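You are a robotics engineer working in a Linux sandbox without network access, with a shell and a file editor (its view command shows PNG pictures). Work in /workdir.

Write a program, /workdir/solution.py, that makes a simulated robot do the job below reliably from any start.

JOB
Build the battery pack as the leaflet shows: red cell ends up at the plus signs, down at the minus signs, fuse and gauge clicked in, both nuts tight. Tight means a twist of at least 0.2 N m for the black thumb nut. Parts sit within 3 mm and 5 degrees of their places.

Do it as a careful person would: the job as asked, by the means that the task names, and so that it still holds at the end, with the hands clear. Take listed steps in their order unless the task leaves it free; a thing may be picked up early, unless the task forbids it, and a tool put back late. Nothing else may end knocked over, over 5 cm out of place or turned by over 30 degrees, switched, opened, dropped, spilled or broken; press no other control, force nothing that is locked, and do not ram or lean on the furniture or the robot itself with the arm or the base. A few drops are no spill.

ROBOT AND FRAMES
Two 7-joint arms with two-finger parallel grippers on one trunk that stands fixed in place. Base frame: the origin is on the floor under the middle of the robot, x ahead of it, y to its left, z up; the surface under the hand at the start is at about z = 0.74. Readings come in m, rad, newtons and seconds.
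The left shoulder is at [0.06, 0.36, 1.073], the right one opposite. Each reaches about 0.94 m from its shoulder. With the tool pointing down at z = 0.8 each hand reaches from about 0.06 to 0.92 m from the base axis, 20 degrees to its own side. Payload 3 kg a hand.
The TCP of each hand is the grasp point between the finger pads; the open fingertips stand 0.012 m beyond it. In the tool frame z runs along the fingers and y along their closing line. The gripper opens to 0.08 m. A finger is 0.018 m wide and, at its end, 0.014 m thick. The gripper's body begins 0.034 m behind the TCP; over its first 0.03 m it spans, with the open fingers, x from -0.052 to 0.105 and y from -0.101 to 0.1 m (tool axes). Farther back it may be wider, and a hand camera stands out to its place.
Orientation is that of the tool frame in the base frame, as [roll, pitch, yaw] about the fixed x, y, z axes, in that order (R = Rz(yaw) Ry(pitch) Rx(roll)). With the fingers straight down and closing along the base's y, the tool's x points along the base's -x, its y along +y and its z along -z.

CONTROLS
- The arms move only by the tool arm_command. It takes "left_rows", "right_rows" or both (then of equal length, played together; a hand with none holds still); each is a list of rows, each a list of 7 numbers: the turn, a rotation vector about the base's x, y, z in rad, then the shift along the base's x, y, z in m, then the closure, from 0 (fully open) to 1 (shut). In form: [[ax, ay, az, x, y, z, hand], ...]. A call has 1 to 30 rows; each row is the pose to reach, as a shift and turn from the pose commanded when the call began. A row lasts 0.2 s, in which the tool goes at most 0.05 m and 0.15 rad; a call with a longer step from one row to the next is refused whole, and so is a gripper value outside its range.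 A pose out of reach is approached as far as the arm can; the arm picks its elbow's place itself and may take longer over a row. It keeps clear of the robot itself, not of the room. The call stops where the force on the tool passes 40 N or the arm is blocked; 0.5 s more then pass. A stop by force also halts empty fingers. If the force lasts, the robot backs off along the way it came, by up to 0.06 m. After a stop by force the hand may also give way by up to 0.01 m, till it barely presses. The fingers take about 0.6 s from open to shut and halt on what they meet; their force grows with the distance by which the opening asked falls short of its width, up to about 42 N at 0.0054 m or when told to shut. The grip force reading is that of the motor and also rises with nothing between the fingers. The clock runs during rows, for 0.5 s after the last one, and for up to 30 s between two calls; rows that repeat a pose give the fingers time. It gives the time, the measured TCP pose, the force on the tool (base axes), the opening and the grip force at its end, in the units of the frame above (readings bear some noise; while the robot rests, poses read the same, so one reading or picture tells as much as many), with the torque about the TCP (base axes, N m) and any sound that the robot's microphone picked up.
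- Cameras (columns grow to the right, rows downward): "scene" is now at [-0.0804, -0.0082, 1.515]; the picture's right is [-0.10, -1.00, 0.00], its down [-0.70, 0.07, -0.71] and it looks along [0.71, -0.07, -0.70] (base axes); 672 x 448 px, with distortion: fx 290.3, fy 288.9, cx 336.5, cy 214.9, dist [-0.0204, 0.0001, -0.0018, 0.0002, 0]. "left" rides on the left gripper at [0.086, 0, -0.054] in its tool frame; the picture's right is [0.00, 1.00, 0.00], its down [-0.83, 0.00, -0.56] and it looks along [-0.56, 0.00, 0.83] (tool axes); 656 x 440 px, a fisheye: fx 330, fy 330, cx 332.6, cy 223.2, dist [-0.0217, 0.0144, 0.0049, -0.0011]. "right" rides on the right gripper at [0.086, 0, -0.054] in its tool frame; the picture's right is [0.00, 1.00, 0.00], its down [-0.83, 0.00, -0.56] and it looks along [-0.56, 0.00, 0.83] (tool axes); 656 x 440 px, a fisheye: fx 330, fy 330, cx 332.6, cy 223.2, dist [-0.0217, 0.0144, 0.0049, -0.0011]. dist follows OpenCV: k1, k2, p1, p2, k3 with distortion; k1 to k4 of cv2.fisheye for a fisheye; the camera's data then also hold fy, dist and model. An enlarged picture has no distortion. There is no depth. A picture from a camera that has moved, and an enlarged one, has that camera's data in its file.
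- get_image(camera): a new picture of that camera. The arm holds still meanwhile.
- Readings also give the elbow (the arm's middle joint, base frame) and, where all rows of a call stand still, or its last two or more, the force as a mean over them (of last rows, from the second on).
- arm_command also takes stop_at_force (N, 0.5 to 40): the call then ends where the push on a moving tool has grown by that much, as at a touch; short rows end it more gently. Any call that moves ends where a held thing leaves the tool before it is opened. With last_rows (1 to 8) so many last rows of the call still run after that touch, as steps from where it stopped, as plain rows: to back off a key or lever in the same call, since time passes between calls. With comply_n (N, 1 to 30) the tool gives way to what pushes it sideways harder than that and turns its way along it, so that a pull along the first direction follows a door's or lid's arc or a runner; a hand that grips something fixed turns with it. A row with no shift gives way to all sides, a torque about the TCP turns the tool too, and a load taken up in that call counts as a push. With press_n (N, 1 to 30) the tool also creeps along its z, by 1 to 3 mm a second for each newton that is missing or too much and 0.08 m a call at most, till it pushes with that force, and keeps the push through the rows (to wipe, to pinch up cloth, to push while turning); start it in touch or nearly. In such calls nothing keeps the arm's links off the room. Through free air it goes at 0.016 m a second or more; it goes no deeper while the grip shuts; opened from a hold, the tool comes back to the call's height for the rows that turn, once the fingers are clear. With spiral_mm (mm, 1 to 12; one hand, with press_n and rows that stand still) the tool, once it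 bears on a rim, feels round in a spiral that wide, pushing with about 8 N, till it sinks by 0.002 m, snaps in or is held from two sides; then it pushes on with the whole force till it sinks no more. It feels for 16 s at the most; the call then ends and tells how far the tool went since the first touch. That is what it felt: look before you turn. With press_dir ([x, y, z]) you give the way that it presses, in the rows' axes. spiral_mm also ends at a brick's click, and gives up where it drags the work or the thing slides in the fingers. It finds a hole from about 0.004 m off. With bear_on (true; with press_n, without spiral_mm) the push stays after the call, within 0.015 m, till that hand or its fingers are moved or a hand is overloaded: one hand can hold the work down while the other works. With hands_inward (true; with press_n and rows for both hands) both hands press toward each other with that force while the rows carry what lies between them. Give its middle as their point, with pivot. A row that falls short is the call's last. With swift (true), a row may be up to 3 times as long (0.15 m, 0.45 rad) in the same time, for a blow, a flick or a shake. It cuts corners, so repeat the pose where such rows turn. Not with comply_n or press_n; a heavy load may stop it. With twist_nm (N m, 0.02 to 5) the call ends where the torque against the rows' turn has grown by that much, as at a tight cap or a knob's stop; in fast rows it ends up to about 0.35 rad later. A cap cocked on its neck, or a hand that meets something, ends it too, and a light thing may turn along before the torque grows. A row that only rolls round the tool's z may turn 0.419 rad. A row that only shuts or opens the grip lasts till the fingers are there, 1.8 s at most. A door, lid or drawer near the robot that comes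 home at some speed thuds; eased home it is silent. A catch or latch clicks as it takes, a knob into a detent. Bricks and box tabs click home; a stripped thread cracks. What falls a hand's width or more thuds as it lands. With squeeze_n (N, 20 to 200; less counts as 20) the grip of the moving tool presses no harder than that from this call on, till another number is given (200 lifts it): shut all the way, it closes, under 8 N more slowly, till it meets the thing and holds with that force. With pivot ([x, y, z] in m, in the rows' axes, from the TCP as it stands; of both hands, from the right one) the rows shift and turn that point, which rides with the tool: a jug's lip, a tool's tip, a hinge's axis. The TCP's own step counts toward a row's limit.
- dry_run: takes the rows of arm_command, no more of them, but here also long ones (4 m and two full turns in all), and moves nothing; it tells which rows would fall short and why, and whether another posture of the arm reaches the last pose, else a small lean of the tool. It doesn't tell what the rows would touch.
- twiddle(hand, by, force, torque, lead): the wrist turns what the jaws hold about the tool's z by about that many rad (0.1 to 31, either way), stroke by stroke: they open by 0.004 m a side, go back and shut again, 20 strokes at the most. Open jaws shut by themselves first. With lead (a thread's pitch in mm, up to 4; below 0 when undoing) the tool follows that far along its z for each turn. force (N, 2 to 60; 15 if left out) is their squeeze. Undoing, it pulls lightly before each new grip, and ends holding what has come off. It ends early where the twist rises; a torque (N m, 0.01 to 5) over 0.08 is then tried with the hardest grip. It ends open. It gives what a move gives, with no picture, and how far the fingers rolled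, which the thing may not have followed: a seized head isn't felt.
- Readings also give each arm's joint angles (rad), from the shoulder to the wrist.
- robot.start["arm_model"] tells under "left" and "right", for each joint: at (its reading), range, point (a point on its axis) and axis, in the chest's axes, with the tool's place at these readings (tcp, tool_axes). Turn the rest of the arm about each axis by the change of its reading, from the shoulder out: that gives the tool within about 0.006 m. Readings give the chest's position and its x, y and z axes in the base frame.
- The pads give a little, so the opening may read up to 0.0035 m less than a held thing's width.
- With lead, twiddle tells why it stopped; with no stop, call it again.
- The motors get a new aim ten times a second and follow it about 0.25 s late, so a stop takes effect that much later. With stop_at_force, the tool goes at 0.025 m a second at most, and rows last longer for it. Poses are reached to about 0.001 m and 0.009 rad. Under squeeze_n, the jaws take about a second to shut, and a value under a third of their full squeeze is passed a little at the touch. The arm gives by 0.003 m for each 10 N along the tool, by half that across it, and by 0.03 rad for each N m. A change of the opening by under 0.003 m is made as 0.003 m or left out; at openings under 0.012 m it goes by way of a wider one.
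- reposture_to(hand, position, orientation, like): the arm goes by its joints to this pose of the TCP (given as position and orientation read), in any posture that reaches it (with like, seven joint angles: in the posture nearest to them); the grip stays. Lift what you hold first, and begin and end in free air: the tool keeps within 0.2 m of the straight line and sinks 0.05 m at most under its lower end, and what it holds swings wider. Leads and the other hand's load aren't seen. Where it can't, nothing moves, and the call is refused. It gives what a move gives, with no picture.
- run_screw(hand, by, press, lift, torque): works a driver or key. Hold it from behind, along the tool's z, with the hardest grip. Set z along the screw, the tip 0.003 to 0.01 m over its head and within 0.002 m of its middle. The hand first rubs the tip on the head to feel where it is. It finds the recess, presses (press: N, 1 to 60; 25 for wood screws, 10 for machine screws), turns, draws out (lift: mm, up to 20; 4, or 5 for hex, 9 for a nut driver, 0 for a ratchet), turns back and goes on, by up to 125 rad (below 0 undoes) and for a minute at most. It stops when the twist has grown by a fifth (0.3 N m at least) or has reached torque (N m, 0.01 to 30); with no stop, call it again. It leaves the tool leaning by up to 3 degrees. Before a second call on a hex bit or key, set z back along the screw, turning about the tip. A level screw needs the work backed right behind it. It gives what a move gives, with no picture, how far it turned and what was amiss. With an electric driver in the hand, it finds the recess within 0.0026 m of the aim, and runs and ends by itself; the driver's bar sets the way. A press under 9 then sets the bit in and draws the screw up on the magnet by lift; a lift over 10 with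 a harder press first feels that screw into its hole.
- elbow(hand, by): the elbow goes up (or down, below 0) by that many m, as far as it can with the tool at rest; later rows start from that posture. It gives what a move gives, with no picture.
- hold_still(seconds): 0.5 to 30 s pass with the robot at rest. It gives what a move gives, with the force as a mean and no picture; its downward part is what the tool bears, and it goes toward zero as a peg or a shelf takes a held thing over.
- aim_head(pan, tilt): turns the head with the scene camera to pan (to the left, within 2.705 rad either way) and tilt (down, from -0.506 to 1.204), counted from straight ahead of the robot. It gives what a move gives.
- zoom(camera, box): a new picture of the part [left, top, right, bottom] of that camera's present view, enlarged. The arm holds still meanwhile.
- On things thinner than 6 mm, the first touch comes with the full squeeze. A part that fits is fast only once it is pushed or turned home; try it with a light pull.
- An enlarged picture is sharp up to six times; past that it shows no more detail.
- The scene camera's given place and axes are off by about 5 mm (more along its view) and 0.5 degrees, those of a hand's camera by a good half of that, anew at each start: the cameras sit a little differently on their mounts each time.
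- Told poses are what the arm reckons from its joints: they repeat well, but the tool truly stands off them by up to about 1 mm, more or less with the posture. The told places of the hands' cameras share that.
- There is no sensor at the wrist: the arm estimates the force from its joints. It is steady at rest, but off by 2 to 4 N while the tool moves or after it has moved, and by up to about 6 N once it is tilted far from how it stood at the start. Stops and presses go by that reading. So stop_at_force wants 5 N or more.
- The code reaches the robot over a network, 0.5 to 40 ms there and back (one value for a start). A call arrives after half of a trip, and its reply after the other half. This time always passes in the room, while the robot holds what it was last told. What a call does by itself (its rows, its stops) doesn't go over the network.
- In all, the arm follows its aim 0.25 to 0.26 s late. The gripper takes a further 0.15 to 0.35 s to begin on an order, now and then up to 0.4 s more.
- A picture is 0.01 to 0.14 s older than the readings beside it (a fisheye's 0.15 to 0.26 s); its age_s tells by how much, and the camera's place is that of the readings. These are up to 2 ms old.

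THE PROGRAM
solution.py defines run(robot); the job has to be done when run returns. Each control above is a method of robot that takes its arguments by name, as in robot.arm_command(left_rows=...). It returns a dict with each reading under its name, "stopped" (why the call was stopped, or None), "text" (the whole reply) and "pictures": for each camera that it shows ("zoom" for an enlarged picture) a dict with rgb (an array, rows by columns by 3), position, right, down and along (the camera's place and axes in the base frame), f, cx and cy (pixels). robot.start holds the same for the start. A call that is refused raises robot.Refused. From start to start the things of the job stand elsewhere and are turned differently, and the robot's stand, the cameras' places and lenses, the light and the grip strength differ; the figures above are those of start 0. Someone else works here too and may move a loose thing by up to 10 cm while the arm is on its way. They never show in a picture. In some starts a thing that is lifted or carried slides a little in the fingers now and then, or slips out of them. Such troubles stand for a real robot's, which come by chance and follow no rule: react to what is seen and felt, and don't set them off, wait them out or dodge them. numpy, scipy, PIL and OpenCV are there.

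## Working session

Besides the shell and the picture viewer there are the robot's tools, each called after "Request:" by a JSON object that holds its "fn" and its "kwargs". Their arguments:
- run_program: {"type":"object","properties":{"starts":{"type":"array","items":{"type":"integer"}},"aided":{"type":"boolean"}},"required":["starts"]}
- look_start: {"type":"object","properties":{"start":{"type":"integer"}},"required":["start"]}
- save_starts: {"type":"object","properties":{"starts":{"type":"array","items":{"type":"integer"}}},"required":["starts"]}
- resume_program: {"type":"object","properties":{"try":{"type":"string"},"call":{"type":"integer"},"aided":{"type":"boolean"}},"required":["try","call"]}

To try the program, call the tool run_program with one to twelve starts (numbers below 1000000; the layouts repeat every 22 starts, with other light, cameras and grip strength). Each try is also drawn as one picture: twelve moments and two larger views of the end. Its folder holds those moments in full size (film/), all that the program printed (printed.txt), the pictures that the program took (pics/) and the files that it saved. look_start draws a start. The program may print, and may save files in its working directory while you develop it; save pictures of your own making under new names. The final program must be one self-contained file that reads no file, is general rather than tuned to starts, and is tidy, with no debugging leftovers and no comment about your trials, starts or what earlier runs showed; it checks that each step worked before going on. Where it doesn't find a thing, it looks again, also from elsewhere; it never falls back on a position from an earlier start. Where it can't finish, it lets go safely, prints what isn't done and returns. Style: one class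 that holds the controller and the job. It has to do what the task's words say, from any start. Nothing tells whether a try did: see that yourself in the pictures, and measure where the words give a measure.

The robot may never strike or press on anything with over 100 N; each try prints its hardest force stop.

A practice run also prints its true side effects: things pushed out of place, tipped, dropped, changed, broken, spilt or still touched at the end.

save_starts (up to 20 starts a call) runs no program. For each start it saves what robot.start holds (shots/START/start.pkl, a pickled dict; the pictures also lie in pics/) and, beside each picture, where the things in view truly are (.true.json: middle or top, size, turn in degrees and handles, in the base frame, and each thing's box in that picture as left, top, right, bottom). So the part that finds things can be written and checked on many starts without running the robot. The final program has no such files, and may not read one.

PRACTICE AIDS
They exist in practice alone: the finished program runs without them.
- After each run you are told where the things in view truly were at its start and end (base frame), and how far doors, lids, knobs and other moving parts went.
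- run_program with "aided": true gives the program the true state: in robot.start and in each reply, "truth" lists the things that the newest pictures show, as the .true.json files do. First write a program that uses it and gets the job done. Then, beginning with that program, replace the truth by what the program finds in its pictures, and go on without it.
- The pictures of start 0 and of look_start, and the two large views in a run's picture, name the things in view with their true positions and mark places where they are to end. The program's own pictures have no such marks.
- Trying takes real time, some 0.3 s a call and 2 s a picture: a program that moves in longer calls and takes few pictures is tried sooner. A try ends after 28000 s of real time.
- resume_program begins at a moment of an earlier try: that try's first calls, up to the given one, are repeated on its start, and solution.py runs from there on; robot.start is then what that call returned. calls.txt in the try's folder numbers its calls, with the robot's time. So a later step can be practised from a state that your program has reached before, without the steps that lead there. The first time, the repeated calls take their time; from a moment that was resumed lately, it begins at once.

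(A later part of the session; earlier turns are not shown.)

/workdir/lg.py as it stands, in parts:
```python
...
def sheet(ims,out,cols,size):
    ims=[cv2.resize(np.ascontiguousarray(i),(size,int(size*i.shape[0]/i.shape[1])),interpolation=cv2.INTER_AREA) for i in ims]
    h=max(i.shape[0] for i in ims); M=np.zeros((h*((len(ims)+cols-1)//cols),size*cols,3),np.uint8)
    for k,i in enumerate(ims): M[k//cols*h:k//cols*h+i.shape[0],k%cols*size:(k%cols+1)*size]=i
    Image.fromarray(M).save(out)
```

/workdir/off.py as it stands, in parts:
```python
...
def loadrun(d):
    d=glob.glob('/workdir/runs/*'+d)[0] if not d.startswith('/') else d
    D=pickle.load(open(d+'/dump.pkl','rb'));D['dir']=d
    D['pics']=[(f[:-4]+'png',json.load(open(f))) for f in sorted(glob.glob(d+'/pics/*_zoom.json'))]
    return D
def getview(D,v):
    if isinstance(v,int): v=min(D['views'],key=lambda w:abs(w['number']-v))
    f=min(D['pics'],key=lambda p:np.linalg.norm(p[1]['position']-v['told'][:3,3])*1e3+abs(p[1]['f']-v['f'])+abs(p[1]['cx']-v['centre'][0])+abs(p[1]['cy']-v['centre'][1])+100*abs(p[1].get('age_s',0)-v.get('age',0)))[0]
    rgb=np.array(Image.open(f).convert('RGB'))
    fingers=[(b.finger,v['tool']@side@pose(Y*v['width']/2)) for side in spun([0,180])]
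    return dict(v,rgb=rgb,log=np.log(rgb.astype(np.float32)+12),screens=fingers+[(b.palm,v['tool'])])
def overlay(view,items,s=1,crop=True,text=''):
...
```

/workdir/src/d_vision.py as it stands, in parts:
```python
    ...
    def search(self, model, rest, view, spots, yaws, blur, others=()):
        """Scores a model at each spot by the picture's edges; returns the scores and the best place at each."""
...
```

Request:
{"fn": "run_program", "kwargs": {"starts": [44,45,46,47,48,49,50,51,52,53,54]}}

```text
start 44: the program ran to its end; ended at 1986 s after 1347 calls; force stops 0; side effects: none; picture: runs/041_start44/film.png
truly, at the start (base frame, m): pack cell middle [0.616, 0.32, 0.78], turned -173.0 degrees; pack cell middle [0.65, 0.281, 0.78], turned -90.0 degrees; pack cell middle [0.65, 0.227, 0.78], turned -90.0 degrees; pack cell middle [0.627, 0.103, 0.78], turned -4.0 degrees; pack cell middle [0.712, 0.335, 0.78], turned -90.0 degrees; pack cell middle [0.754, 0.292, 0.78], turned -77.0 degrees; pack cell middle [0.737, 0.218, 0.78], turned 151.0 degrees; pack cell middle [0.712, 0.173, 0.78], turned -90.0 degrees; cell frame middle [0.836, 0.216, 0.758], turned 178.0 degrees; link plate middle [0.704, -0.047, 0.753], turned 2.0 degrees; link plate middle [0.882, 0.102, 0.753], turned -54.0 degrees; protection board middle [0.607, -0.315, 0.759], turned 58.0 degrees; pack hood middle [0.853, -0.362, 0.764], turned -92.0 degrees; pack fuse middle [0.705, -0.201, 0.751], turned -123.0 degrees; gauge module middle [0.705, -0.426, 0.746], turned 9.0 degrees; black thumb nut middle [0.766, -0.279, 0.756], turned 34.0 degrees
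truly, at the end (base frame, m): pack cell middle [0.788, 0.037, 0.786], turned 126.0 degrees; pack cell middle [0.788, 0.012, 0.786], turned -121.0 degrees; pack cell middle [0.787, -0.036, 0.786], turned -104.0 degrees; pack cell middle [0.764, -0.012, 0.786], turned -20.0 degrees; pack cell middle [0.763, -0.036, 0.786], turned -121.0 degrees; pack cell middle [0.787, -0.012, 0.786], turned -92.0 degrees; pack cell middle [0.764, 0.037, 0.786], turned 45.0 degrees; pack cell middle [0.764, 0.012, 0.786], turned -105.0 degrees; cell frame middle [0.776, 0.001, 0.818], turned 90.0 degrees; link plate middle [0.776, 0.025, 0.824], turned 0.0 degrees; link plate middle [0.776, -0.023, 0.824], turned 89.0 degrees; protection board middle [0.776, 0.001, 0.836], turned -90.0 degrees; pack hood middle [0.856, -0.362, 0.764], turned -92.0 degrees; pack fuse middle [0.766, 0.034, 0.842], turned 90.0 degrees; gauge module middle [0.765, -0.033, 0.843], turned -90.0 degrees; black thumb nut middle [0.776, 0.062, 0.866], turned 118.0 degrees
[332] dropped board
[386] dropped fuse
[554] dropped fuse
[814] FAIL there is no way to fit the fuse
[925] dropped hood
[1136] FAIL there is no way to fit the hood
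[1343] The pack is built.
[1347] real 1990 sim 1985 calls 1347

start 45: the program ran to its end; ended at 2778 s after 1856 calls; force stops 0; side effects: none; picture: runs/041_start45/film.png
truly, at the start (base frame, m): pack cell middle [0.603, 0.34, 0.78], turned 26.0 degrees; pack cell middle [0.65, 0.281, 0.78], turned -90.0 degrees; pack cell middle [0.65, 0.227, 0.78], turned -90.0 degrees; pack cell middle [0.61, 0.146, 0.78], turned -67.0 degrees; pack cell middle [0.712, 0.335, 0.78], turned -90.0 degrees; pack cell middle [0.739, 0.291, 0.78], turned 30.0 degrees; pack cell middle [0.712, 0.227, 0.78], turned -90.0 degrees; pack cell middle [0.712, 0.173, 0.78], turned -90.0 degrees; cell frame middle [0.837, 0.181, 0.758], turned 164.0 degrees; link plate middle [0.858, -0.021, 0.753], turned 37.0 degrees; link plate middle [0.683, -0.104, 0.753], turned 75.0 degrees; protection board middle [0.624, -0.332, 0.755], turned 21.0 degrees; pack hood middle [0.828, -0.235, 0.764], turned -90.0 degrees; pack fuse middle [0.854, -0.125, 0.751], turned -153.0 degrees; gauge module middle [0.891, -0.267, 0.754], turned 102.0 degrees; black thumb nut middle [0.738, -0.296, 0.756], turned -90.0 degrees
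truly, at the end (base frame, m): pack cell middle [0.786, 0.036, 0.786], turned -33.0 degrees; pack cell middle [0.787, 0.012, 0.786], turned -121.0 degrees; pack cell middle [0.787, -0.036, 0.786], turned -135.0 degrees; pack cell middle [0.763, -0.012, 0.786], turned -82.0 degrees; pack cell middle [0.763, -0.036, 0.786], turned -121.0 degrees; pack cell middle [0.787, -0.012, 0.786], turned 15.0 degrees; pack cell middle [0.763, 0.036, 0.786], turned 165.0 degrees; pack cell middle [0.763, 0.012, 0.786], turned -105.0 degrees; cell frame middle [0.775, 0.0, 0.818], turned 90.0 degrees; link plate middle [0.775, -0.024, 0.824], turned 90.0 degrees; link plate middle [0.775, 0.024, 0.824], turned 92.0 degrees; protection board middle [0.775, 0.001, 0.836], turned -90.0 degrees; pack hood middle [0.775, 0.0, 0.842], turned -90.0 degrees; pack fuse middle [0.725, -0.128, 0.758], turned -81.0 degrees; gauge module middle [0.651, 0.172, 0.773], turned -148.0 degrees; black thumb nut middle [0.775, -0.062, 0.866], turned -57.0 degrees
[120] dropped link
[146] dropped link
[360] dropped frame
[406] dropped link
[533] no way for the right hand
[533] no way for the right hand
[533] no way for the right hand
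[621] dropped fuse
[711] dropped fuse
[1032] FAIL there is no way to fit the fuse
[1103] dropped gauge
[1634] FAIL there is no way to fit the gauge
[1852] The pack is built.
[1856] real 2786 sim 2778 calls 1856

start 46: the program ran to its end; ended at 1628 s after 1049 calls; force stops 0; side effects: none; picture: runs/041_start46/film.png
truly, at the start (base frame, m): pack cell middle [0.566, 0.337, 0.78], turned -169.0 degrees; pack cell middle [0.6, 0.281, 0.78], turned -90.0 degrees; pack cell middle [0.6, 0.227, 0.78], turned -90.0 degrees; pack cell middle [0.546, 0.16, 0.78], turned 123.0 degrees; pack cell middle [0.662, 0.335, 0.78], turned -90.0 degrees; pack cell middle [0.692, 0.266, 0.78], turned -157.0 degrees; pack cell middle [0.662, 0.227, 0.78], turned -90.0 degrees; pack cell middle [0.662, 0.173, 0.78], turned -90.0 degrees; cell frame middle [0.777, 0.221, 0.758], turned -76.0 degrees; link plate middle [0.612, 0.086, 0.753], turned 83.0 degrees; link plate middle [0.549, -0.088, 0.753], turned -93.0 degrees; protection board middle [0.567, -0.337, 0.755], turned -56.0 degrees; pack hood middle [0.82, -0.349, 0.764], turned 136.0 degrees; pack fuse middle [0.711, -0.201, 0.751], turned 52.0 degrees; gauge module middle [0.699, -0.398, 0.75], turned -127.0 degrees; black thumb nut middle [0.688, -0.296, 0.756], turned -90.0 degrees
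truly, at the end (base frame, m): pack cell middle [0.737, -0.012, 0.786], turned 161.0 degrees; pack cell middle [0.713, -0.036, 0.786], turned -60.0 degrees; pack cell middle [0.737, -0.036, 0.786], turned -104.0 degrees; pack cell middle [0.713, 0.036, 0.786], turned 139.0 degrees; pack cell middle [0.737, 0.012, 0.786], turned -119.0 degrees; pack cell middle [0.737, 0.036, 0.786], turned 158.0 degrees; pack cell middle [0.713, -0.012, 0.786], turned -102.0 degrees; pack cell middle [0.713, 0.012, 0.786], turned -104.0 degrees; cell frame middle [0.725, 0.0, 0.818], turned 90.0 degrees; link plate middle [0.725, -0.024, 0.824], turned -90.0 degrees; link plate middle [0.725, 0.024, 0.824], turned 0.0 degrees; protection board middle [0.725, 0.001, 0.836], turned -90.0 degrees; pack hood middle [0.725, 0.0, 0.842], turned -90.0 degrees; pack fuse middle [0.715, 0.035, 0.842], turned 90.0 degrees; gauge module middle [0.714, -0.033, 0.842], turned -90.0 degrees; black thumb nut middle [0.725, 0.062, 0.866], turned -44.0 degrees
[98] dropped cell
[140] dropped cell
[312] dropped link
[345] dropped link
[377] dropped link
[548] dropped fuse
[806] dropped hood
[1044] The pack is built.
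[1049] real 1896 sim 1628 calls 1049

start 47: the program ran to its end; ended at 1115 s after 806 calls; force stops 0; side effects: none; picture: runs/041_start47/film.png
truly, at the start (base frame, m): pack cell middle [0.522, 0.277, 0.78], turned -146.0 degrees; pack cell middle [0.55, 0.181, 0.78], turned -90.0 degrees; pack cell middle [0.55, 0.127, 0.78], turned -90.0 degrees; pack cell middle [0.516, 0.003, 0.78], turned 99.0 degrees; pack cell middle [0.612, 0.235, 0.78], turned -90.0 degrees; pack cell middle [0.612, 0.181, 0.78], turned -90.0 degrees; pack cell middle [0.647, 0.151, 0.78], turned -114.0 degrees; pack cell middle [0.612, 0.073, 0.78], turned -90.0 degrees; cell frame middle [0.786, 0.169, 0.758], turned -175.0 degrees; link plate middle [0.685, 0.064, 0.753], turned 125.0 degrees; link plate middle [0.541, -0.22, 0.753], turned 106.0 degrees; protection board middle [0.544, -0.401, 0.762], turned 81.0 degrees; pack hood middle [0.728, -0.335, 0.764], turned -90.0 degrees; pack fuse middle [0.6, -0.287, 0.751], turned -169.0 degrees; gauge module middle [0.603, -0.48, 0.754], turned -76.0 degrees; black thumb nut middle [0.72, -0.441, 0.756], turned -146.0 degrees
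truly, at the end (base frame, m): pack cell middle [0.687, -0.063, 0.786], turned 153.0 degrees; pack cell middle [0.663, -0.088, 0.786], turned -109.0 degrees; pack cell middle [0.687, -0.136, 0.786], turned 170.0 degrees; pack cell middle [0.663, -0.064, 0.786], turned 99.0 degrees; pack cell middle [0.663, -0.135, 0.786], turned -65.0 degrees; pack cell middle [0.688, -0.112, 0.786], turned -120.0 degrees; pack cell middle [0.664, -0.112, 0.786], turned -144.0 degrees; pack cell middle [0.688, -0.088, 0.786], turned -90.0 degrees; cell frame middle [0.675, -0.1, 0.818], turned -90.0 degrees; link plate middle [0.675, -0.124, 0.824], turned 90.0 degrees; link plate middle [0.675, -0.076, 0.824], turned -180.0 degrees; protection board middle [0.676, -0.1, 0.836], turned -90.0 degrees; pack hood middle [0.728, -0.335, 0.764], turned -90.0 degrees; pack fuse middle [0.666, -0.065, 0.842], turned 90.0 degrees; gauge module middle [0.536, -0.018, 0.758], turned 79.0 degrees; black thumb nut middle [0.72, -0.441, 0.756], turned -146.0 degrees
[180] dropped cell
[204] dropped cell
[243] dropped cell
[308] dropped cell
[459] dropped link
[580] dropped fuse
[748] dropped gauge
[792] dropped gauge
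[802] Stopped: row 1 steps farther than a row can; nothing moved. Not done: gauge, hood, thumb nuts.
[804] The right hand could not be cleared: row 1 steps farther than a row can; nothing moved.
[804] real 1068 sim 1115 calls 804

start 48: the program ran to its end; ended at 4480 s after 3016 calls; force stops 1, the hardest at 40 N; side effects: none; picture: runs/041_start48/film.png
truly, at the start (base frame, m): pack cell middle [0.663, 0.242, 0.78], turned -137.0 degrees; pack cell middle [0.7, 0.181, 0.78], turned -90.0 degrees; pack cell middle [0.7, 0.127, 0.78], turned -90.0 degrees; pack cell middle [0.655, 0.046, 0.78], turned -78.0 degrees; pack cell middle [0.762, 0.235, 0.78], turned -90.0 degrees; pack cell middle [0.789, 0.185, 0.78], turned -86.0 degrees; pack cell middle [0.796, 0.148, 0.78], turned 97.0 degrees; pack cell middle [0.762, 0.073, 0.78], turned -90.0 degrees; cell frame middle [0.884, 0.157, 0.758], turned -120.0 degrees; link plate middle [0.73, 0.003, 0.753], turned -139.0 degrees; link plate middle [0.908, -0.114, 0.753], turned -23.0 degrees; protection board middle [0.68, -0.326, 0.763], turned -61.0 degrees; pack hood middle [0.922, -0.368, 0.764], turned -7.0 degrees; pack fuse middle [0.822, -0.313, 0.751], turned 72.0 degrees; gauge module middle [0.746, -0.485, 0.754], turned 158.0 degrees; black thumb nut middle [0.843, -0.442, 0.756], turned 25.0 degrees
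truly, at the end (base frame, m): pack cell middle [0.813, -0.064, 0.786], turned -138.0 degrees; pack cell middle [0.813, -0.137, 0.786], turned -165.0 degrees; pack cell middle [0.813, -0.088, 0.786], turned -90.0 degrees; pack cell middle [0.813, -0.113, 0.786], turned -46.0 degrees; pack cell middle [0.837, -0.137, 0.786], turned -120.0 degrees; pack cell middle [0.837, -0.064, 0.786], turned 153.0 degrees; pack cell middle [0.837, -0.113, 0.786], turned 44.0 degrees; pack cell middle [0.837, -0.088, 0.786], turned -103.0 degrees; cell frame middle [0.825, -0.1, 0.818], turned -89.0 degrees; link plate middle [0.825, -0.125, 0.824], turned 1.0 degrees; link plate middle [0.908, -0.114, 0.753], turned -23.0 degrees; protection board middle [0.826, -0.1, 0.836], turned -90.0 degrees; pack hood middle [0.825, -0.1, 0.842], turned -90.0 degrees; pack fuse middle [0.785, -0.233, 0.758], turned -89.0 degrees; gauge module middle [0.815, -0.134, 0.842], turned -90.0 degrees; black thumb nut middle [0.825, -0.162, 0.866], turned 96.0 degrees
[117] the right hand was stopped on its way: stopped in row 4 (right hand): the arm was blocked; the commanded pose is now the measured one
[118] the right hand was stopped on its way: stopped in row 3 (right hand): the arm was blocked (forearm on something outside); the commanded pose is now the measured one
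[119] the right hand was stopped on its way: stopped in row 2 (right hand): the arm was blocked (forearm on something outside); the commanded pose is now the measured one
[120] the right hand was stopped on its way: stopped in row 2 (right hand): the arm was blocked (forearm on something outside); the commanded pose is now the measured one
[121] the right hand was stopped on its way: stopped in row 3 (right hand): the arm was blocked (forearm on something outside); the commanded pose is now the measured one
[362] dropped cell
[634] FAIL there is no way to fit the link plates
[682] dropped fuse
[776] dropped fuse
[1026] FAIL there is no way to fit the fuse
[1040] dropped gauge
[1321] dropped gauge
[1610] dropped gauge
[1996] dropped hood
[2256] dropped hood
[2545] dropped nut
[3011] The pack is built.
[3016] real 3817 sim 4479 calls 3016

start 49: the program ran to its end; ended at 2424 s after 1570 calls; force stops 0; side effects: none; picture: runs/041_start49/film.png
truly, at the start (base frame, m): pack cell middle [0.602, 0.25, 0.78], turned 42.0 degrees; pack cell middle [0.65, 0.181, 0.78], turned -90.0 degrees; pack cell middle [0.65, 0.127, 0.78], turned -90.0 degrees; pack cell middle [0.664, 0.015, 0.78], turned 12.0 degrees; pack cell middle [0.712, 0.235, 0.78], turned -90.0 degrees; pack cell middle [0.712, 0.181, 0.78], turned -90.0 degrees; pack cell middle [0.751, 0.162, 0.78], turned 103.0 degrees; pack cell middle [0.712, 0.073, 0.78], turned -90.0 degrees; cell frame middle [0.847, 0.137, 0.758], turned -52.0 degrees; link plate middle [0.642, -0.119, 0.753], turned -19.0 degrees; link plate middle [0.847, -0.161, 0.753], turned -1.0 degrees; protection board middle [0.673, -0.388, 0.763], turned 104.0 degrees; pack hood middle [0.806, -0.416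, 0.764], turned -98.0 degrees; pack fuse middle [0.737, -0.225, 0.751], turned 109.0 degrees; gauge module middle [0.707, -0.494, 0.752], turned 42.0 degrees; black thumb nut middle [0.885, -0.378, 0.756], turned 133.0 degrees
truly, at the end (base frame, m): pack cell middle [0.764, -0.063, 0.786], turned 25.0 degrees; pack cell middle [0.788, -0.136, 0.786], turned 135.0 degrees; pack cell middle [0.788, -0.088, 0.786], turned -121.0 degrees; pack cell middle [0.788, -0.112, 0.786], turned -3.0 degrees; pack cell middle [0.764, -0.136, 0.786], turned -18.0 degrees; pack cell middle [0.764, -0.111, 0.786], turned -135.0 degrees; pack cell middle [0.788, -0.064, 0.786], turned 12.0 degrees; pack cell middle [0.764, -0.087, 0.786], turned -106.0 degrees; cell frame middle [0.776, -0.1, 0.818], turned 90.0 degrees; link plate middle [0.776, -0.123, 0.824], turned 90.0 degrees; link plate middle [0.776, -0.076, 0.824], turned -90.0 degrees; protection board middle [0.776, -0.1, 0.836], turned -90.0 degrees; pack hood middle [0.776, -0.1, 0.842], turned -90.0 degrees; pack fuse middle [0.714, -0.252, 0.757], turned 140.0 degrees; gauge module middle [0.765, -0.134, 0.842], turned -90.0 degrees; black thumb nut middle [0.776, -0.037, 0.866], turned -152.0 degrees
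[186] dropped cell
[264] dropped cell
[315] the cell is not held as it should be
[472] dropped cell
[573] dropped frame
[739] dropped fuse
[952] FAIL there is no way to fit the fuse
[1074] dropped hood
[1567] The pack is built.
[1570] real 2462 sim 2424 calls 1570

start 50: the program ran to its end; ended at 5320 s after 3173 calls; force stops 0; side effects: none; picture: runs/041_start50/film.png
truly, at the start (base frame, m): pack cell middle [0.642, 0.262, 0.78], turned -113.0 degrees; pack cell middle [0.65, 0.181, 0.78], turned -90.0 degrees; pack cell middle [0.65, 0.127, 0.78], turned -90.0 degrees; pack cell middle [0.612, 0.092, 0.78], turned 149.0 degrees; pack cell middle [0.712, 0.235, 0.78], turned -90.0 degrees; pack cell middle [0.712, 0.181, 0.78], turned -90.0 degrees; pack cell middle [0.753, 0.123, 0.78], turned 77.0 degrees; pack cell middle [0.712, 0.073, 0.78], turned -90.0 degrees; cell frame middle [0.846, 0.069, 0.758], turned 74.0 degrees; link plate middle [0.67, -0.093, 0.753], turned 119.0 degrees; link plate middle [0.626, 0.002, 0.753], turned -55.0 degrees; protection board middle [0.616, -0.413, 0.76], turned 87.0 degrees; pack hood middle [0.828, -0.335, 0.764], turned -90.0 degrees; pack fuse middle [0.707, -0.227, 0.751], turned 86.0 degrees; gauge module middle [0.871, -0.446, 0.754], turned -117.0 degrees; black thumb nut middle [0.738, -0.396, 0.756], turned -90.0 degrees
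truly, at the end (base frame, m): pack cell middle [0.787, -0.064, 0.786], turned -53.0 degrees; pack cell middle [0.787, -0.136, 0.786], turned 135.0 degrees; pack cell middle [0.787, -0.087, 0.786], turned -120.0 degrees; pack cell middle [0.787, -0.112, 0.786], turned 120.0 degrees; pack cell middle [0.764, -0.135, 0.786], turned -123.0 degrees; pack cell middle [0.763, -0.111, 0.786], turned -129.0 degrees; pack cell middle [0.763, -0.063, 0.786], turned 79.0 degrees; pack cell middle [0.763, -0.087, 0.786], turned -104.0 degrees; cell frame middle [0.775, -0.099, 0.818], turned 91.0 degrees; link plate middle [0.736, -0.13, 0.77], turned 91.0 degrees; link plate middle [0.775, -0.075, 0.824], turned 0.0 degrees; protection board middle [0.775, -0.1, 0.836], turned -89.0 degrees; pack hood middle [0.779, -0.241, 0.797], turned -87.0 degrees; pack fuse middle [0.646, -0.009, 0.758], turned -90.0 degrees; gauge module middle [0.764, -0.134, 0.843], turned -89.0 degrees; black thumb nut middle [0.775, -0.162, 0.866], turned -33.0 degrees
[291] dropped link
[321] dropped link
[362] FAIL there is no way to fit the link plates
[435] dropped fuse
[499] dropped fuse
[872] FAIL there is no way to fit the fuse
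[986] dropped hood
[1502] FAIL there is no way to fit the hood
[1518] dropped nut
[2004] dropped nut
[3169] FAIL there is no way to fit the thumb nuts
[3169] The pack is built.
[3173] real 4753 sim 5320 calls 3173

start 51: the program ran to its end; ended at 3653 s after 2397 calls; force stops 2, the hardest at 44 N; side effects: pack hood is still touched; picture: runs/041_start51/film.png
truly, at the start (base frame, m): pack cell middle [0.51, 0.219, 0.78], turned -70.0 degrees; pack cell middle [0.55, 0.131, 0.78], turned -90.0 degrees; pack cell middle [0.55, 0.077, 0.78], turned -90.0 degrees; pack cell middle [0.52, 0.019, 0.78], turned 129.0 degrees; pack cell middle [0.612, 0.185, 0.78], turned -90.0 degrees; pack cell middle [0.652, 0.103, 0.78], turned -179.0 degrees; pack cell middle [0.64, 0.057, 0.78], turned -162.0 degrees; pack cell middle [0.612, 0.023, 0.78], turned -90.0 degrees; cell frame middle [0.765, 0.117, 0.758], turned -100.0 degrees; link plate middle [0.76, -0.212, 0.753], turned 46.0 degrees; link plate middle [0.595, -0.245, 0.753], turned -175.0 degrees; protection board middle [0.535, -0.374, 0.755], turned -26.0 degrees; pack hood middle [0.807, -0.417, 0.764], turned -175.0 degrees; pack fuse middle [0.709, -0.37, 0.751], turned -56.0 degrees; gauge module middle [0.623, -0.584, 0.746], turned 54.0 degrees; black thumb nut middle [0.644, -0.483, 0.756], turned 82.0 degrees
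truly, at the end (base frame, m): pack cell middle [0.601, -0.045, 0.803], turned 146.0 degrees; pack cell middle [0.549, -0.094, 0.811], turned -148.0 degrees; pack cell middle [0.532, -0.078, 0.808], turned -105.0 degrees; pack cell middle [0.566, -0.078, 0.808], turned 55.0 degrees; pack cell middle [0.583, -0.062, 0.806], turned -167.0 degrees; pack cell middle [0.549, -0.061, 0.805], turned 103.0 degrees; pack cell middle [0.584, -0.029, 0.8], turned -147.0 degrees; pack cell middle [0.567, -0.045, 0.802], turned -150.0 degrees; cell frame middle [0.565, -0.056, 0.837], turned -137.0 degrees; link plate middle [0.582, -0.038, 0.839], turned -46.0 degrees; link plate middle [0.548, -0.071, 0.844], turned -137.0 degrees; protection board middle [0.55, -0.072, 0.755], turned -33.0 degrees; pack hood middle [0.573, -0.06, 0.866], turned -147.0 degrees; pack fuse middle [0.514, -0.061, 0.762], turned 148.0 degrees; gauge module middle [0.572, -0.099, 0.763], turned -32.0 degrees; black thumb nut middle [0.643, -0.484, 0.756], turned 82.0 degrees
[205] the cell does not go in
[222] dropped cell
[253] dropped cell
[285] dropped cell
[317] dropped cell
[417] FAIL there is no way to fit the cells with the red end up
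[584] dropped link
[617] dropped board
[846] dropped gauge
[1080] the gauge does not go into the board
[1225] the gauge does not go into the board
[1267] dropped gauge
[2347] FAIL there is no way to fit the gauge
[2388] the hood does not go in
[2394] FAIL the right hand was stopped on its way: stopped in row 3 (right hand): the force on the tool passed its limit at 40 N (the readings are from after the stop); the commanded pose is now the measured one
[2394] Stopped: the right hand was stopped on its way: stopped in row 3 (right hand): the force on the tool passed its limit at 40 N (the readings are from after the stop); the commanded pose is now the measured one. Not done: hood, thumb nuts.
[2397] The right hand could not be cleared: the right hand was stopped on its way: stopped in row 3 (right hand): the force on the tool passed its limit at 44 N (the readings are from after the stop); the commanded pose is now the measured one.
[2397] real 3952 sim 3652 calls 2397

start 52: the program ran to its end; ended at 1591 s after 1030 calls; force stops 0; side effects: none; picture: runs/041_start52/film.png
truly, at the start (base frame, m): pack cell middle [0.488, 0.271, 0.78], turned 107.0 degrees; pack cell middle [0.55, 0.231, 0.78], turned -90.0 degrees; pack cell middle [0.55, 0.177, 0.78], turned -90.0 degrees; pack cell middle [0.566, 0.097, 0.78], turned 4.0 degrees; pack cell middle [0.612, 0.285, 0.78], turned -90.0 degrees; pack cell middle [0.612, 0.231, 0.78], turned -90.0 degrees; pack cell middle [0.637, 0.164, 0.78], turned 173.0 degrees; pack cell middle [0.612, 0.123, 0.78], turned -90.0 degrees; cell frame middle [0.708, 0.204, 0.758], turned -90.0 degrees; link plate middle [0.585, 0.033, 0.753], turned -42.0 degrees; link plate middle [0.756, 0.071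, 0.753], turned -91.0 degrees; protection board middle [0.532, -0.405, 0.758], turned 68.0 degrees; pack hood middle [0.728, -0.285, 0.764], turned -90.0 degrees; pack fuse middle [0.65, -0.25, 0.751], turned 48.0 degrees; gauge module middle [0.702, -0.393, 0.754], turned 70.0 degrees; black thumb nut middle [0.627, -0.329, 0.756], turned 28.0 degrees
truly, at the end (base frame, m): pack cell middle [0.664, -0.015, 0.786], turned 107.0 degrees; pack cell middle [0.688, -0.039, 0.786], turned -105.0 degrees; pack cell middle [0.664, -0.087, 0.786], turned 12.0 degrees; pack cell middle [0.688, -0.062, 0.786], turned 4.0 degrees; pack cell middle [0.688, -0.086, 0.786], turned -104.0 degrees; pack cell middle [0.688, -0.015, 0.786], turned -135.0 degrees; pack cell middle [0.664, -0.063, 0.786], turned 158.0 degrees; pack cell middle [0.664, -0.039, 0.786], turned -105.0 degrees; cell frame middle [0.676, -0.051, 0.818], turned -90.0 degrees; link plate middle [0.677, -0.027, 0.824], turned -89.0 degrees; link plate middle [0.676, -0.075, 0.824], turned -91.0 degrees; protection board middle [0.676, -0.05, 0.836], turned -90.0 degrees; pack hood middle [0.676, -0.05, 0.842], turned -90.0 degrees; pack fuse middle [0.666, -0.016, 0.842], turned -90.0 degrees; gauge module middle [0.665, -0.084, 0.842], turned -90.0 degrees; black thumb nut middle [0.676, -0.113, 0.866], turned 57.0 degrees
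[193] dropped cell
[251] dropped cell
[394] the link slipped out of the fingers
[418] the link slipped out of the fingers
[519] dropped fuse
[771] dropped hood
[1025] The pack is built.
[1030] real 1783 sim 1590 calls 1030

start 53: the program ran to its end; ended at 2814 s after 1473 calls; force stops 1, the hardest at 40 N; side effects: none; picture: runs/041_start53/film.png
truly, at the start (base frame, m): pack cell middle [0.543, 0.335, 0.78], turned 180.0 degrees; pack cell middle [0.6, 0.281, 0.78], turned -90.0 degrees; pack cell middle [0.6, 0.227, 0.78], turned -90.0 degrees; pack cell middle [0.599, 0.136, 0.78], turned -152.0 degrees; pack cell middle [0.662, 0.335, 0.78], turned -90.0 degrees; pack cell middle [0.662, 0.281, 0.78], turned -90.0 degrees; pack cell middle [0.662, 0.227, 0.78], turned -90.0 degrees; pack cell middle [0.662, 0.173, 0.78], turned -90.0 degrees; cell frame middle [0.765, 0.196, 0.758], turned 47.0 degrees; link plate middle [0.825, 0.083, 0.753], turned 170.0 degrees; link plate middle [0.589, 0.041, 0.753], turned 61.0 degrees; protection board middle [0.801, -0.379, 0.755], turned 166.0 degrees; pack hood middle [0.575, -0.364, 0.764], turned 75.0 degrees; pack fuse middle [0.691, -0.139, 0.751], turned 114.0 degrees; gauge module middle [0.874, -0.245, 0.751], turned 170.0 degrees; black thumb nut middle [0.698, -0.275, 0.756], turned -14.0 degrees
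truly, at the end (base frame, m): pack cell middle [0.713, -0.012, 0.786], turned 149.0 degrees; pack cell middle [0.713, -0.036, 0.786], turned -59.0 degrees; pack cell middle [0.713, 0.012, 0.786], turned -104.0 degrees; pack cell middle [0.738, -0.012, 0.786], turned -169.0 degrees; pack cell middle [0.738, -0.036, 0.786], turned -122.0 degrees; pack cell middle [0.714, 0.037, 0.786], turned 148.0 degrees; pack cell middle [0.738, 0.036, 0.786], turned -144.0 degrees; pack cell middle [0.738, 0.012, 0.786], turned -104.0 degrees; cell frame middle [0.726, 0.0, 0.818], turned 90.0 degrees; link plate middle [0.726, 0.024, 0.824], turned -90.0 degrees; link plate middle [0.725, -0.024, 0.824], turned 0.0 degrees; protection board middle [0.726, 0.001, 0.836], turned -90.0 degrees; pack hood middle [0.774, 0.24, 0.764], turned 121.0 degrees; pack fuse middle [0.716, 0.035, 0.842], turned 90.0 degrees; gauge module middle [0.715, -0.033, 0.842], turned -90.0 degrees; black thumb nut middle [0.726, 0.062, 0.866], turned 56.0 degrees
[95] dropped cell
[300] dropped link
[385] dropped fuse
[659] dropped hood
[687] dropped hood
[716] dropped hood
[764] the hood does not go in
[814] the hood does not go in
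[846] dropped hood
[902] the hood does not go in
[939] the hood does not go in
[957] dropped hood
[981] dropped hood
[1073] dropped hood
[1124] the hood does not go in
[1178] the hood does not go in
[1221] the hood does not go in
[1259] the hood does not go in
[1268] FAIL too many tries at the hood
[1468] The pack is built.
[1473] real 3757 sim 2814 calls 1473

start 54: the program ran to its end; ended at 1755 s after 1105 calls; force stops 0; side effects: none; picture: runs/041_start54/film.png
truly, at the start (base frame, m): pack cell middle [0.617, 0.419, 0.78], turned 73.0 degrees; pack cell middle [0.65, 0.331, 0.78], turned -90.0 degrees; pack cell middle [0.65, 0.277, 0.78], turned -90.0 degrees; pack cell middle [0.658, 0.15, 0.78], turned -128.0 degrees; pack cell middle [0.712, 0.385, 0.78], turned -90.0 degrees; pack cell middle [0.712, 0.331, 0.78], turned -90.0 degrees; pack cell middle [0.739, 0.287, 0.78], turned -152.0 degrees; pack cell middle [0.712, 0.223, 0.78], turned -90.0 degrees; cell frame middle [0.806, 0.326, 0.758], turned 95.0 degrees; link plate middle [0.689, 0.048, 0.753], turned -142.0 degrees; link plate middle [0.6, 0.027, 0.753], turned 171.0 degrees; protection board middle [0.655, -0.185, 0.763], turned -90.0 degrees; pack hood middle [0.862, -0.261, 0.764], turned 66.0 degrees; pack fuse middle [0.822, -0.123, 0.751], turned 8.0 degrees; gauge module middle [0.743, -0.348, 0.75], turned 119.0 degrees; black thumb nut middle [0.738, -0.246, 0.756], turned -90.0 degrees
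truly, at the end (base frame, m): pack cell middle [0.787, 0.086, 0.786], turned -16.0 degrees; pack cell middle [0.764, 0.014, 0.786], turned -76.0 degrees; pack cell middle [0.787, 0.014, 0.786], turned -150.0 degrees; pack cell middle [0.763, 0.086, 0.786], turned 127.0 degrees; pack cell middle [0.764, 0.062, 0.786], turned -123.0 degrees; pack cell middle [0.763, 0.039, 0.786], turned -122.0 degrees; pack cell middle [0.787, 0.038, 0.786], turned 178.0 degrees; pack cell middle [0.787, 0.062, 0.786], turned -96.0 degrees; cell frame middle [0.775, 0.05, 0.818], turned 90.0 degrees; link plate middle [0.776, 0.026, 0.824], turned -180.0 degrees; link plate middle [0.775, 0.075, 0.824], turned -179.0 degrees; protection board middle [0.775, 0.05, 0.836], turned -90.0 degrees; pack hood middle [0.775, 0.05, 0.842], turned -90.0 degrees; pack fuse middle [0.765, 0.084, 0.842], turned 90.0 degrees; gauge module middle [0.764, 0.016, 0.842], turned -90.0 degrees; black thumb nut middle [0.776, 0.112, 0.866], turned -12.0 degrees
[143] dropped cell
[193] dropped cell
[334] dropped link
[563] no way for the left hand
[563] no way for the left hand
[575] dropped gauge
[720] dropped hood
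[746] dropped hood
[770] dropped hood
[805] no way for the right hand
[822] dropped hood
[1102] The pack is built.
[1105] real 1887 sim 1754 calls 1105
```

```bash
cd /workdir && cat > lv.py <<'E'
import sys,re,glob
run=sys.argv[1];a=int(sys.argv[2]) if len(sys.argv)>2 else 0;z=int(sys.argv[3]) if len(sys.argv)>3 else 10**9
pat=sys.argv[4] if len(sys.argv)>4 else 'HOP|DROP|FORGET|  now|study|PRINT|ended|PARK'
n=0;ns=0
for l in open(glob.glob(f'runs/*{run}/log.txt')[-1]):
    m=re.match(r'\[(\d+) ',l)
    if m: n=int(m.group(1))
    if a<=n<=z and re.search(pat,l) and not re.match(r'PRINT\s+(FORGET|now|PARK)',l):
        ns=ns+1 if 'study' in l else 0
        if ns>4: continue
        l=re.sub(r' \d+s\]',']',l);l=re.sub(r'real \d+','',l);l=re.sub(r'\s+',' ',l).replace('[ ','[').replace(' ]',']').replace('tilt ','t').replace('yaw ','y').replace('missing []','')
        print(l[:int(sys.argv[5]) if len(sys.argv)>5 else 150])
E
python lv.py 041_start44 370 1140; echo; python lv.py 041_start45 690 1120; echo;  python lv.py 041_start49 720 960
```

```text
[384] DROP fuse 2 of 34 at [203.1 -67.4 77.2] t90.0 y147.3 
PRINT dropped fuse 
[404] FORGET fuse [200.9 -65.5 81.3] t88.3 y158.6 
[414] study fuse [201.9 -63.9 2.6] t90.0 y-30.3 0.74 
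[414] now fuse [201.9 -63.9 2.7] t89.9 y-30.3  
[414] ended [200.9 -65.5 81.3] t88.3 y158.6 
[414] HOP fuse left nest cost 7.11 lean 46 38 from [201.9 -63.9 2.7] t89.9 y-30.3 
[480] ended [165.1 -35.5 8.2] t0.1 y0.3 
[480] HOP fuse right goal cost 0.16 lean 14 14 from [165.1 -35.5 8.2] t0.1 y0.3 
[544] ended [-32. -9. 89.8] t5.3 y-0.3 
[544] HOP fuse left goal cost 0.06 lean 9 7 from [-32. -9. 89.8] t5.3 y-0.3 
[552] DROP fuse 1 of 5 at [-31.9 -10.4 111.7] t5.3 y0.1 
PRINT dropped fuse 
[568] FORGET fuse [-32.8 -9.3 108.] t0.3 y0.2 
[580] study fuse [-45.7 -9.8 95.5] t69.3 y12.3 0.35 
[714] study fuse [-45.4 -4.3 98.9] t53.7 y-41.7 0.29 
[814] now board [1. 1. 80.] t0.2 y0.3 missing ['fuse'] 
[814] ended [-32.8 -9.3 108.] t0.3 y0.2 
PRINT FAIL there is no way to fit the fuse 
[814] HOP gauge right stage cost 7.45 lean 0 0 from [424.5 -69.7 -2.3] t89.9 y98.7 
[831] ended [59.7 -129.9 6.5] t89.9 y60.0 
[831] HOP gauge left nest cost 4.45 lean 45 45 from [59.7 -129.9 6.5] t89.9 y60.0 
[856] ended [-335.4 -63.3 22.6] t1.8 y63.2 
[856] HOP gauge left goal cost 0.15 lean 14 14 from [-335.4 -63.3 22.6] t1.8 y63.2 
[908] ended [33.2 -10.2 91.5] t1.4 y-0.1 built 
[908] HOP hood right goal cost 0.97 lean 7 7 from [363.3 79. 0.] t0.1 y-2.4 
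[923] DROP hood 2 of 13 at [363.1 78.6 74.4] t0.1 y-2.3 
PRINT dropped hood 
[938] FORGET hood [291.6 52.1 92.7] t0.1 y-1.6 
[1106] study fuse [-47. -4. 95.2] t53.9 y-18.4 0.30 
[1117] study fuse [-35.4 -3.8 87.7] t71.6 y-66.7 0.31 
[1136] now hood [363.3 81.1 0.] t0.1 y-2.1 missing ['fuse'] 
[1136] ended [291.6 52.1 92.7] t0.1 y-1.6 
PRINT FAIL there is no way to fit the hood 
[1136] HOP nut right goal cost 0.01 lean 0 0 from [447. 13.1 -8.8] t0.1 y87.3 

[694] ended [165.3 -35.5 8.8] t0.2 y-0.0 
[694] HOP fuse right goal cost 0.15 lean 14 14 from [165.3 -35.5 8.8] t0.2 y-0.0 
[709] DROP fuse 1 of 9 at [164.3 -37.5 81.6] t0.2 y0.7 
PRINT dropped fuse 
[724] FORGET fuse [132.3 -33.4 96.6] t0.2 y0.6 
[734] study fuse [122.6 -50.5 5.2] t85.5 y7.5 0.28 
[745] study fuse [122.9 -50.3 5.7] t80.3 y6.9 0.24 
[761] study fuse [130.7 -48.7 4.3] t73.8 y-177.6 0.37 
[769] study fuse [127.4 -52.4 11.8] t72.9 y-176.7 0.31 
[1032] now link [-22.9 0.8 71.] t0.1 y-180.0 missing ['fuse'] 
[1032] ended [132.3 -33.4 96.6] t0.2 y0.6 
PRINT FAIL there is no way to fit the fuse 
[1032] HOP gauge right stage cost 10.30 lean 30 30 from [267.7 112.7 6.5] t90.0 y-168.2 
[1062] ended [199.6 30.1 6.5] t90.0 y89.8 
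[1062] HOP gauge right nest cost 5.49 lean 45 45 from [199.6 30.1 6.5] t90.0 y89.8 
[1090] ended [-172.3 -125.6 21.8] t1.6 y-58.6 
[1090] HOP gauge right goal cost 0.03 lean 7 7 from [-172.3 -125.6 21.8] t1.6 y-58.6 
[1101] DROP gauge 1 of 11 at [-173. -125.2 81.8] t1.5 y-58.1 
PRINT dropped gauge 

[723] ended [78.3 -128.6 2.6] t90.0 y124.0 
[723] HOP fuse right nest cost 7.37 lean 46 38 from [78.3 -128.6 2.6] t90.0 y124.0 
[737] DROP fuse 17 of 25 at [146.6 -54.5 85.] t25.8 y20.2 
PRINT dropped fuse 
[751] FORGET fuse [155.3 -44.5 84.2] t14.6 y9.3 
[763] study fuse [157.7 -54. 9.7] t88.3 y-133.4 0.33 
[775] study fuse [144.2 -58.9 0.6] t85.9 y-41.6 0.34 
[787] study fuse [145.3 -57.8 -0.2] t78.0 y-49.3 0.37 
[802] study fuse [144.7 -59.3 1.4] t85.3 y-42.0 0.34 
[952] now frame [-0.8 0.3 59.6] t0.1 y-0.1 missing ['fuse'] 
[952] ended [155.3 -44.5 84.2] t14.6 y9.3 
PRINT FAIL there is no way to fit the fuse 
[952] HOP gauge right stage cost 9.78 lean 16 0 from [391.2 -69.4 3.8] t81.0 y132.0 
[959] ended [392.5 -69.3 3.8] t77.5 y125.5 
[959] HOP gauge right stage cost 8.73 lean 11 15 from [392.5 -69.3 3.8] t77.5 y125.5 
```

```bash
cd /workdir && cat vp.py; cat lg.py | head -30; cat > vq.py <<'E'
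exec(open('off.py').read())
ims=[];C={}
for a in sys.argv[3:]:
    r,ns=a.split(':');D=loadrun('041_start'+r if r.isdigit() else r)
    for n in ns.split(','):
        v=getview(D,int(n));ims.append(overlay(v,[],1,text=f"{r}:{v['number']}"))
sheet(ims,'v/a.png',int(sys.argv[1]),int(sys.argv[2]))
E
python vq.py 4 330 44:544,576,580 45:730,734 49:759,763 48:830,850 50:530,545 47:770
```

```text
# vp.py RUN n,n,.. cols size : raw pictures by view number (or 'lastK')
exec(open('off.py').read())
D=loadrun(sys.argv[1]);a=sys.argv[2]
N=[v['number'] for v in D['views']][-int(a[4:]):] if a.startswith('last') else list(map(int,a.split(',')))
ims=[]
for n in N:
    im=(255*(getview(D,n)['rgb']/255.)**.7).astype(np.uint8);cv2.putText(im,str(n),(5,40),0,1.3,(255,255,0),2);ims.append(im)
sheet(ims,'v/a.png',int(sys.argv[3]),int(sys.argv[4]))
import pickle,glob,numpy as np,cv2
from PIL import Image
def load(d): return pickle.load(open(f'runs/{d}/log.pkl','rb'))
def sheet(ims,out,cols,size):
    ims=[cv2.resize(np.ascontiguousarray(i),(size,int(size*i.shape[0]/i.shape[1])),interpolation=cv2.INTER_AREA) for i in ims]
    h=max(i.shape[0] for i in ims); M=np.zeros((h*((len(ims)+cols-1)//cols),size*cols,3),np.uint8)
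    for k,i in enumerate(ims): M[k//cols*h:k//cols*h+i.shape[0],k%cols*size:(k%cols+1)*size]=i
    Image.fromarray(M).save(out)
```

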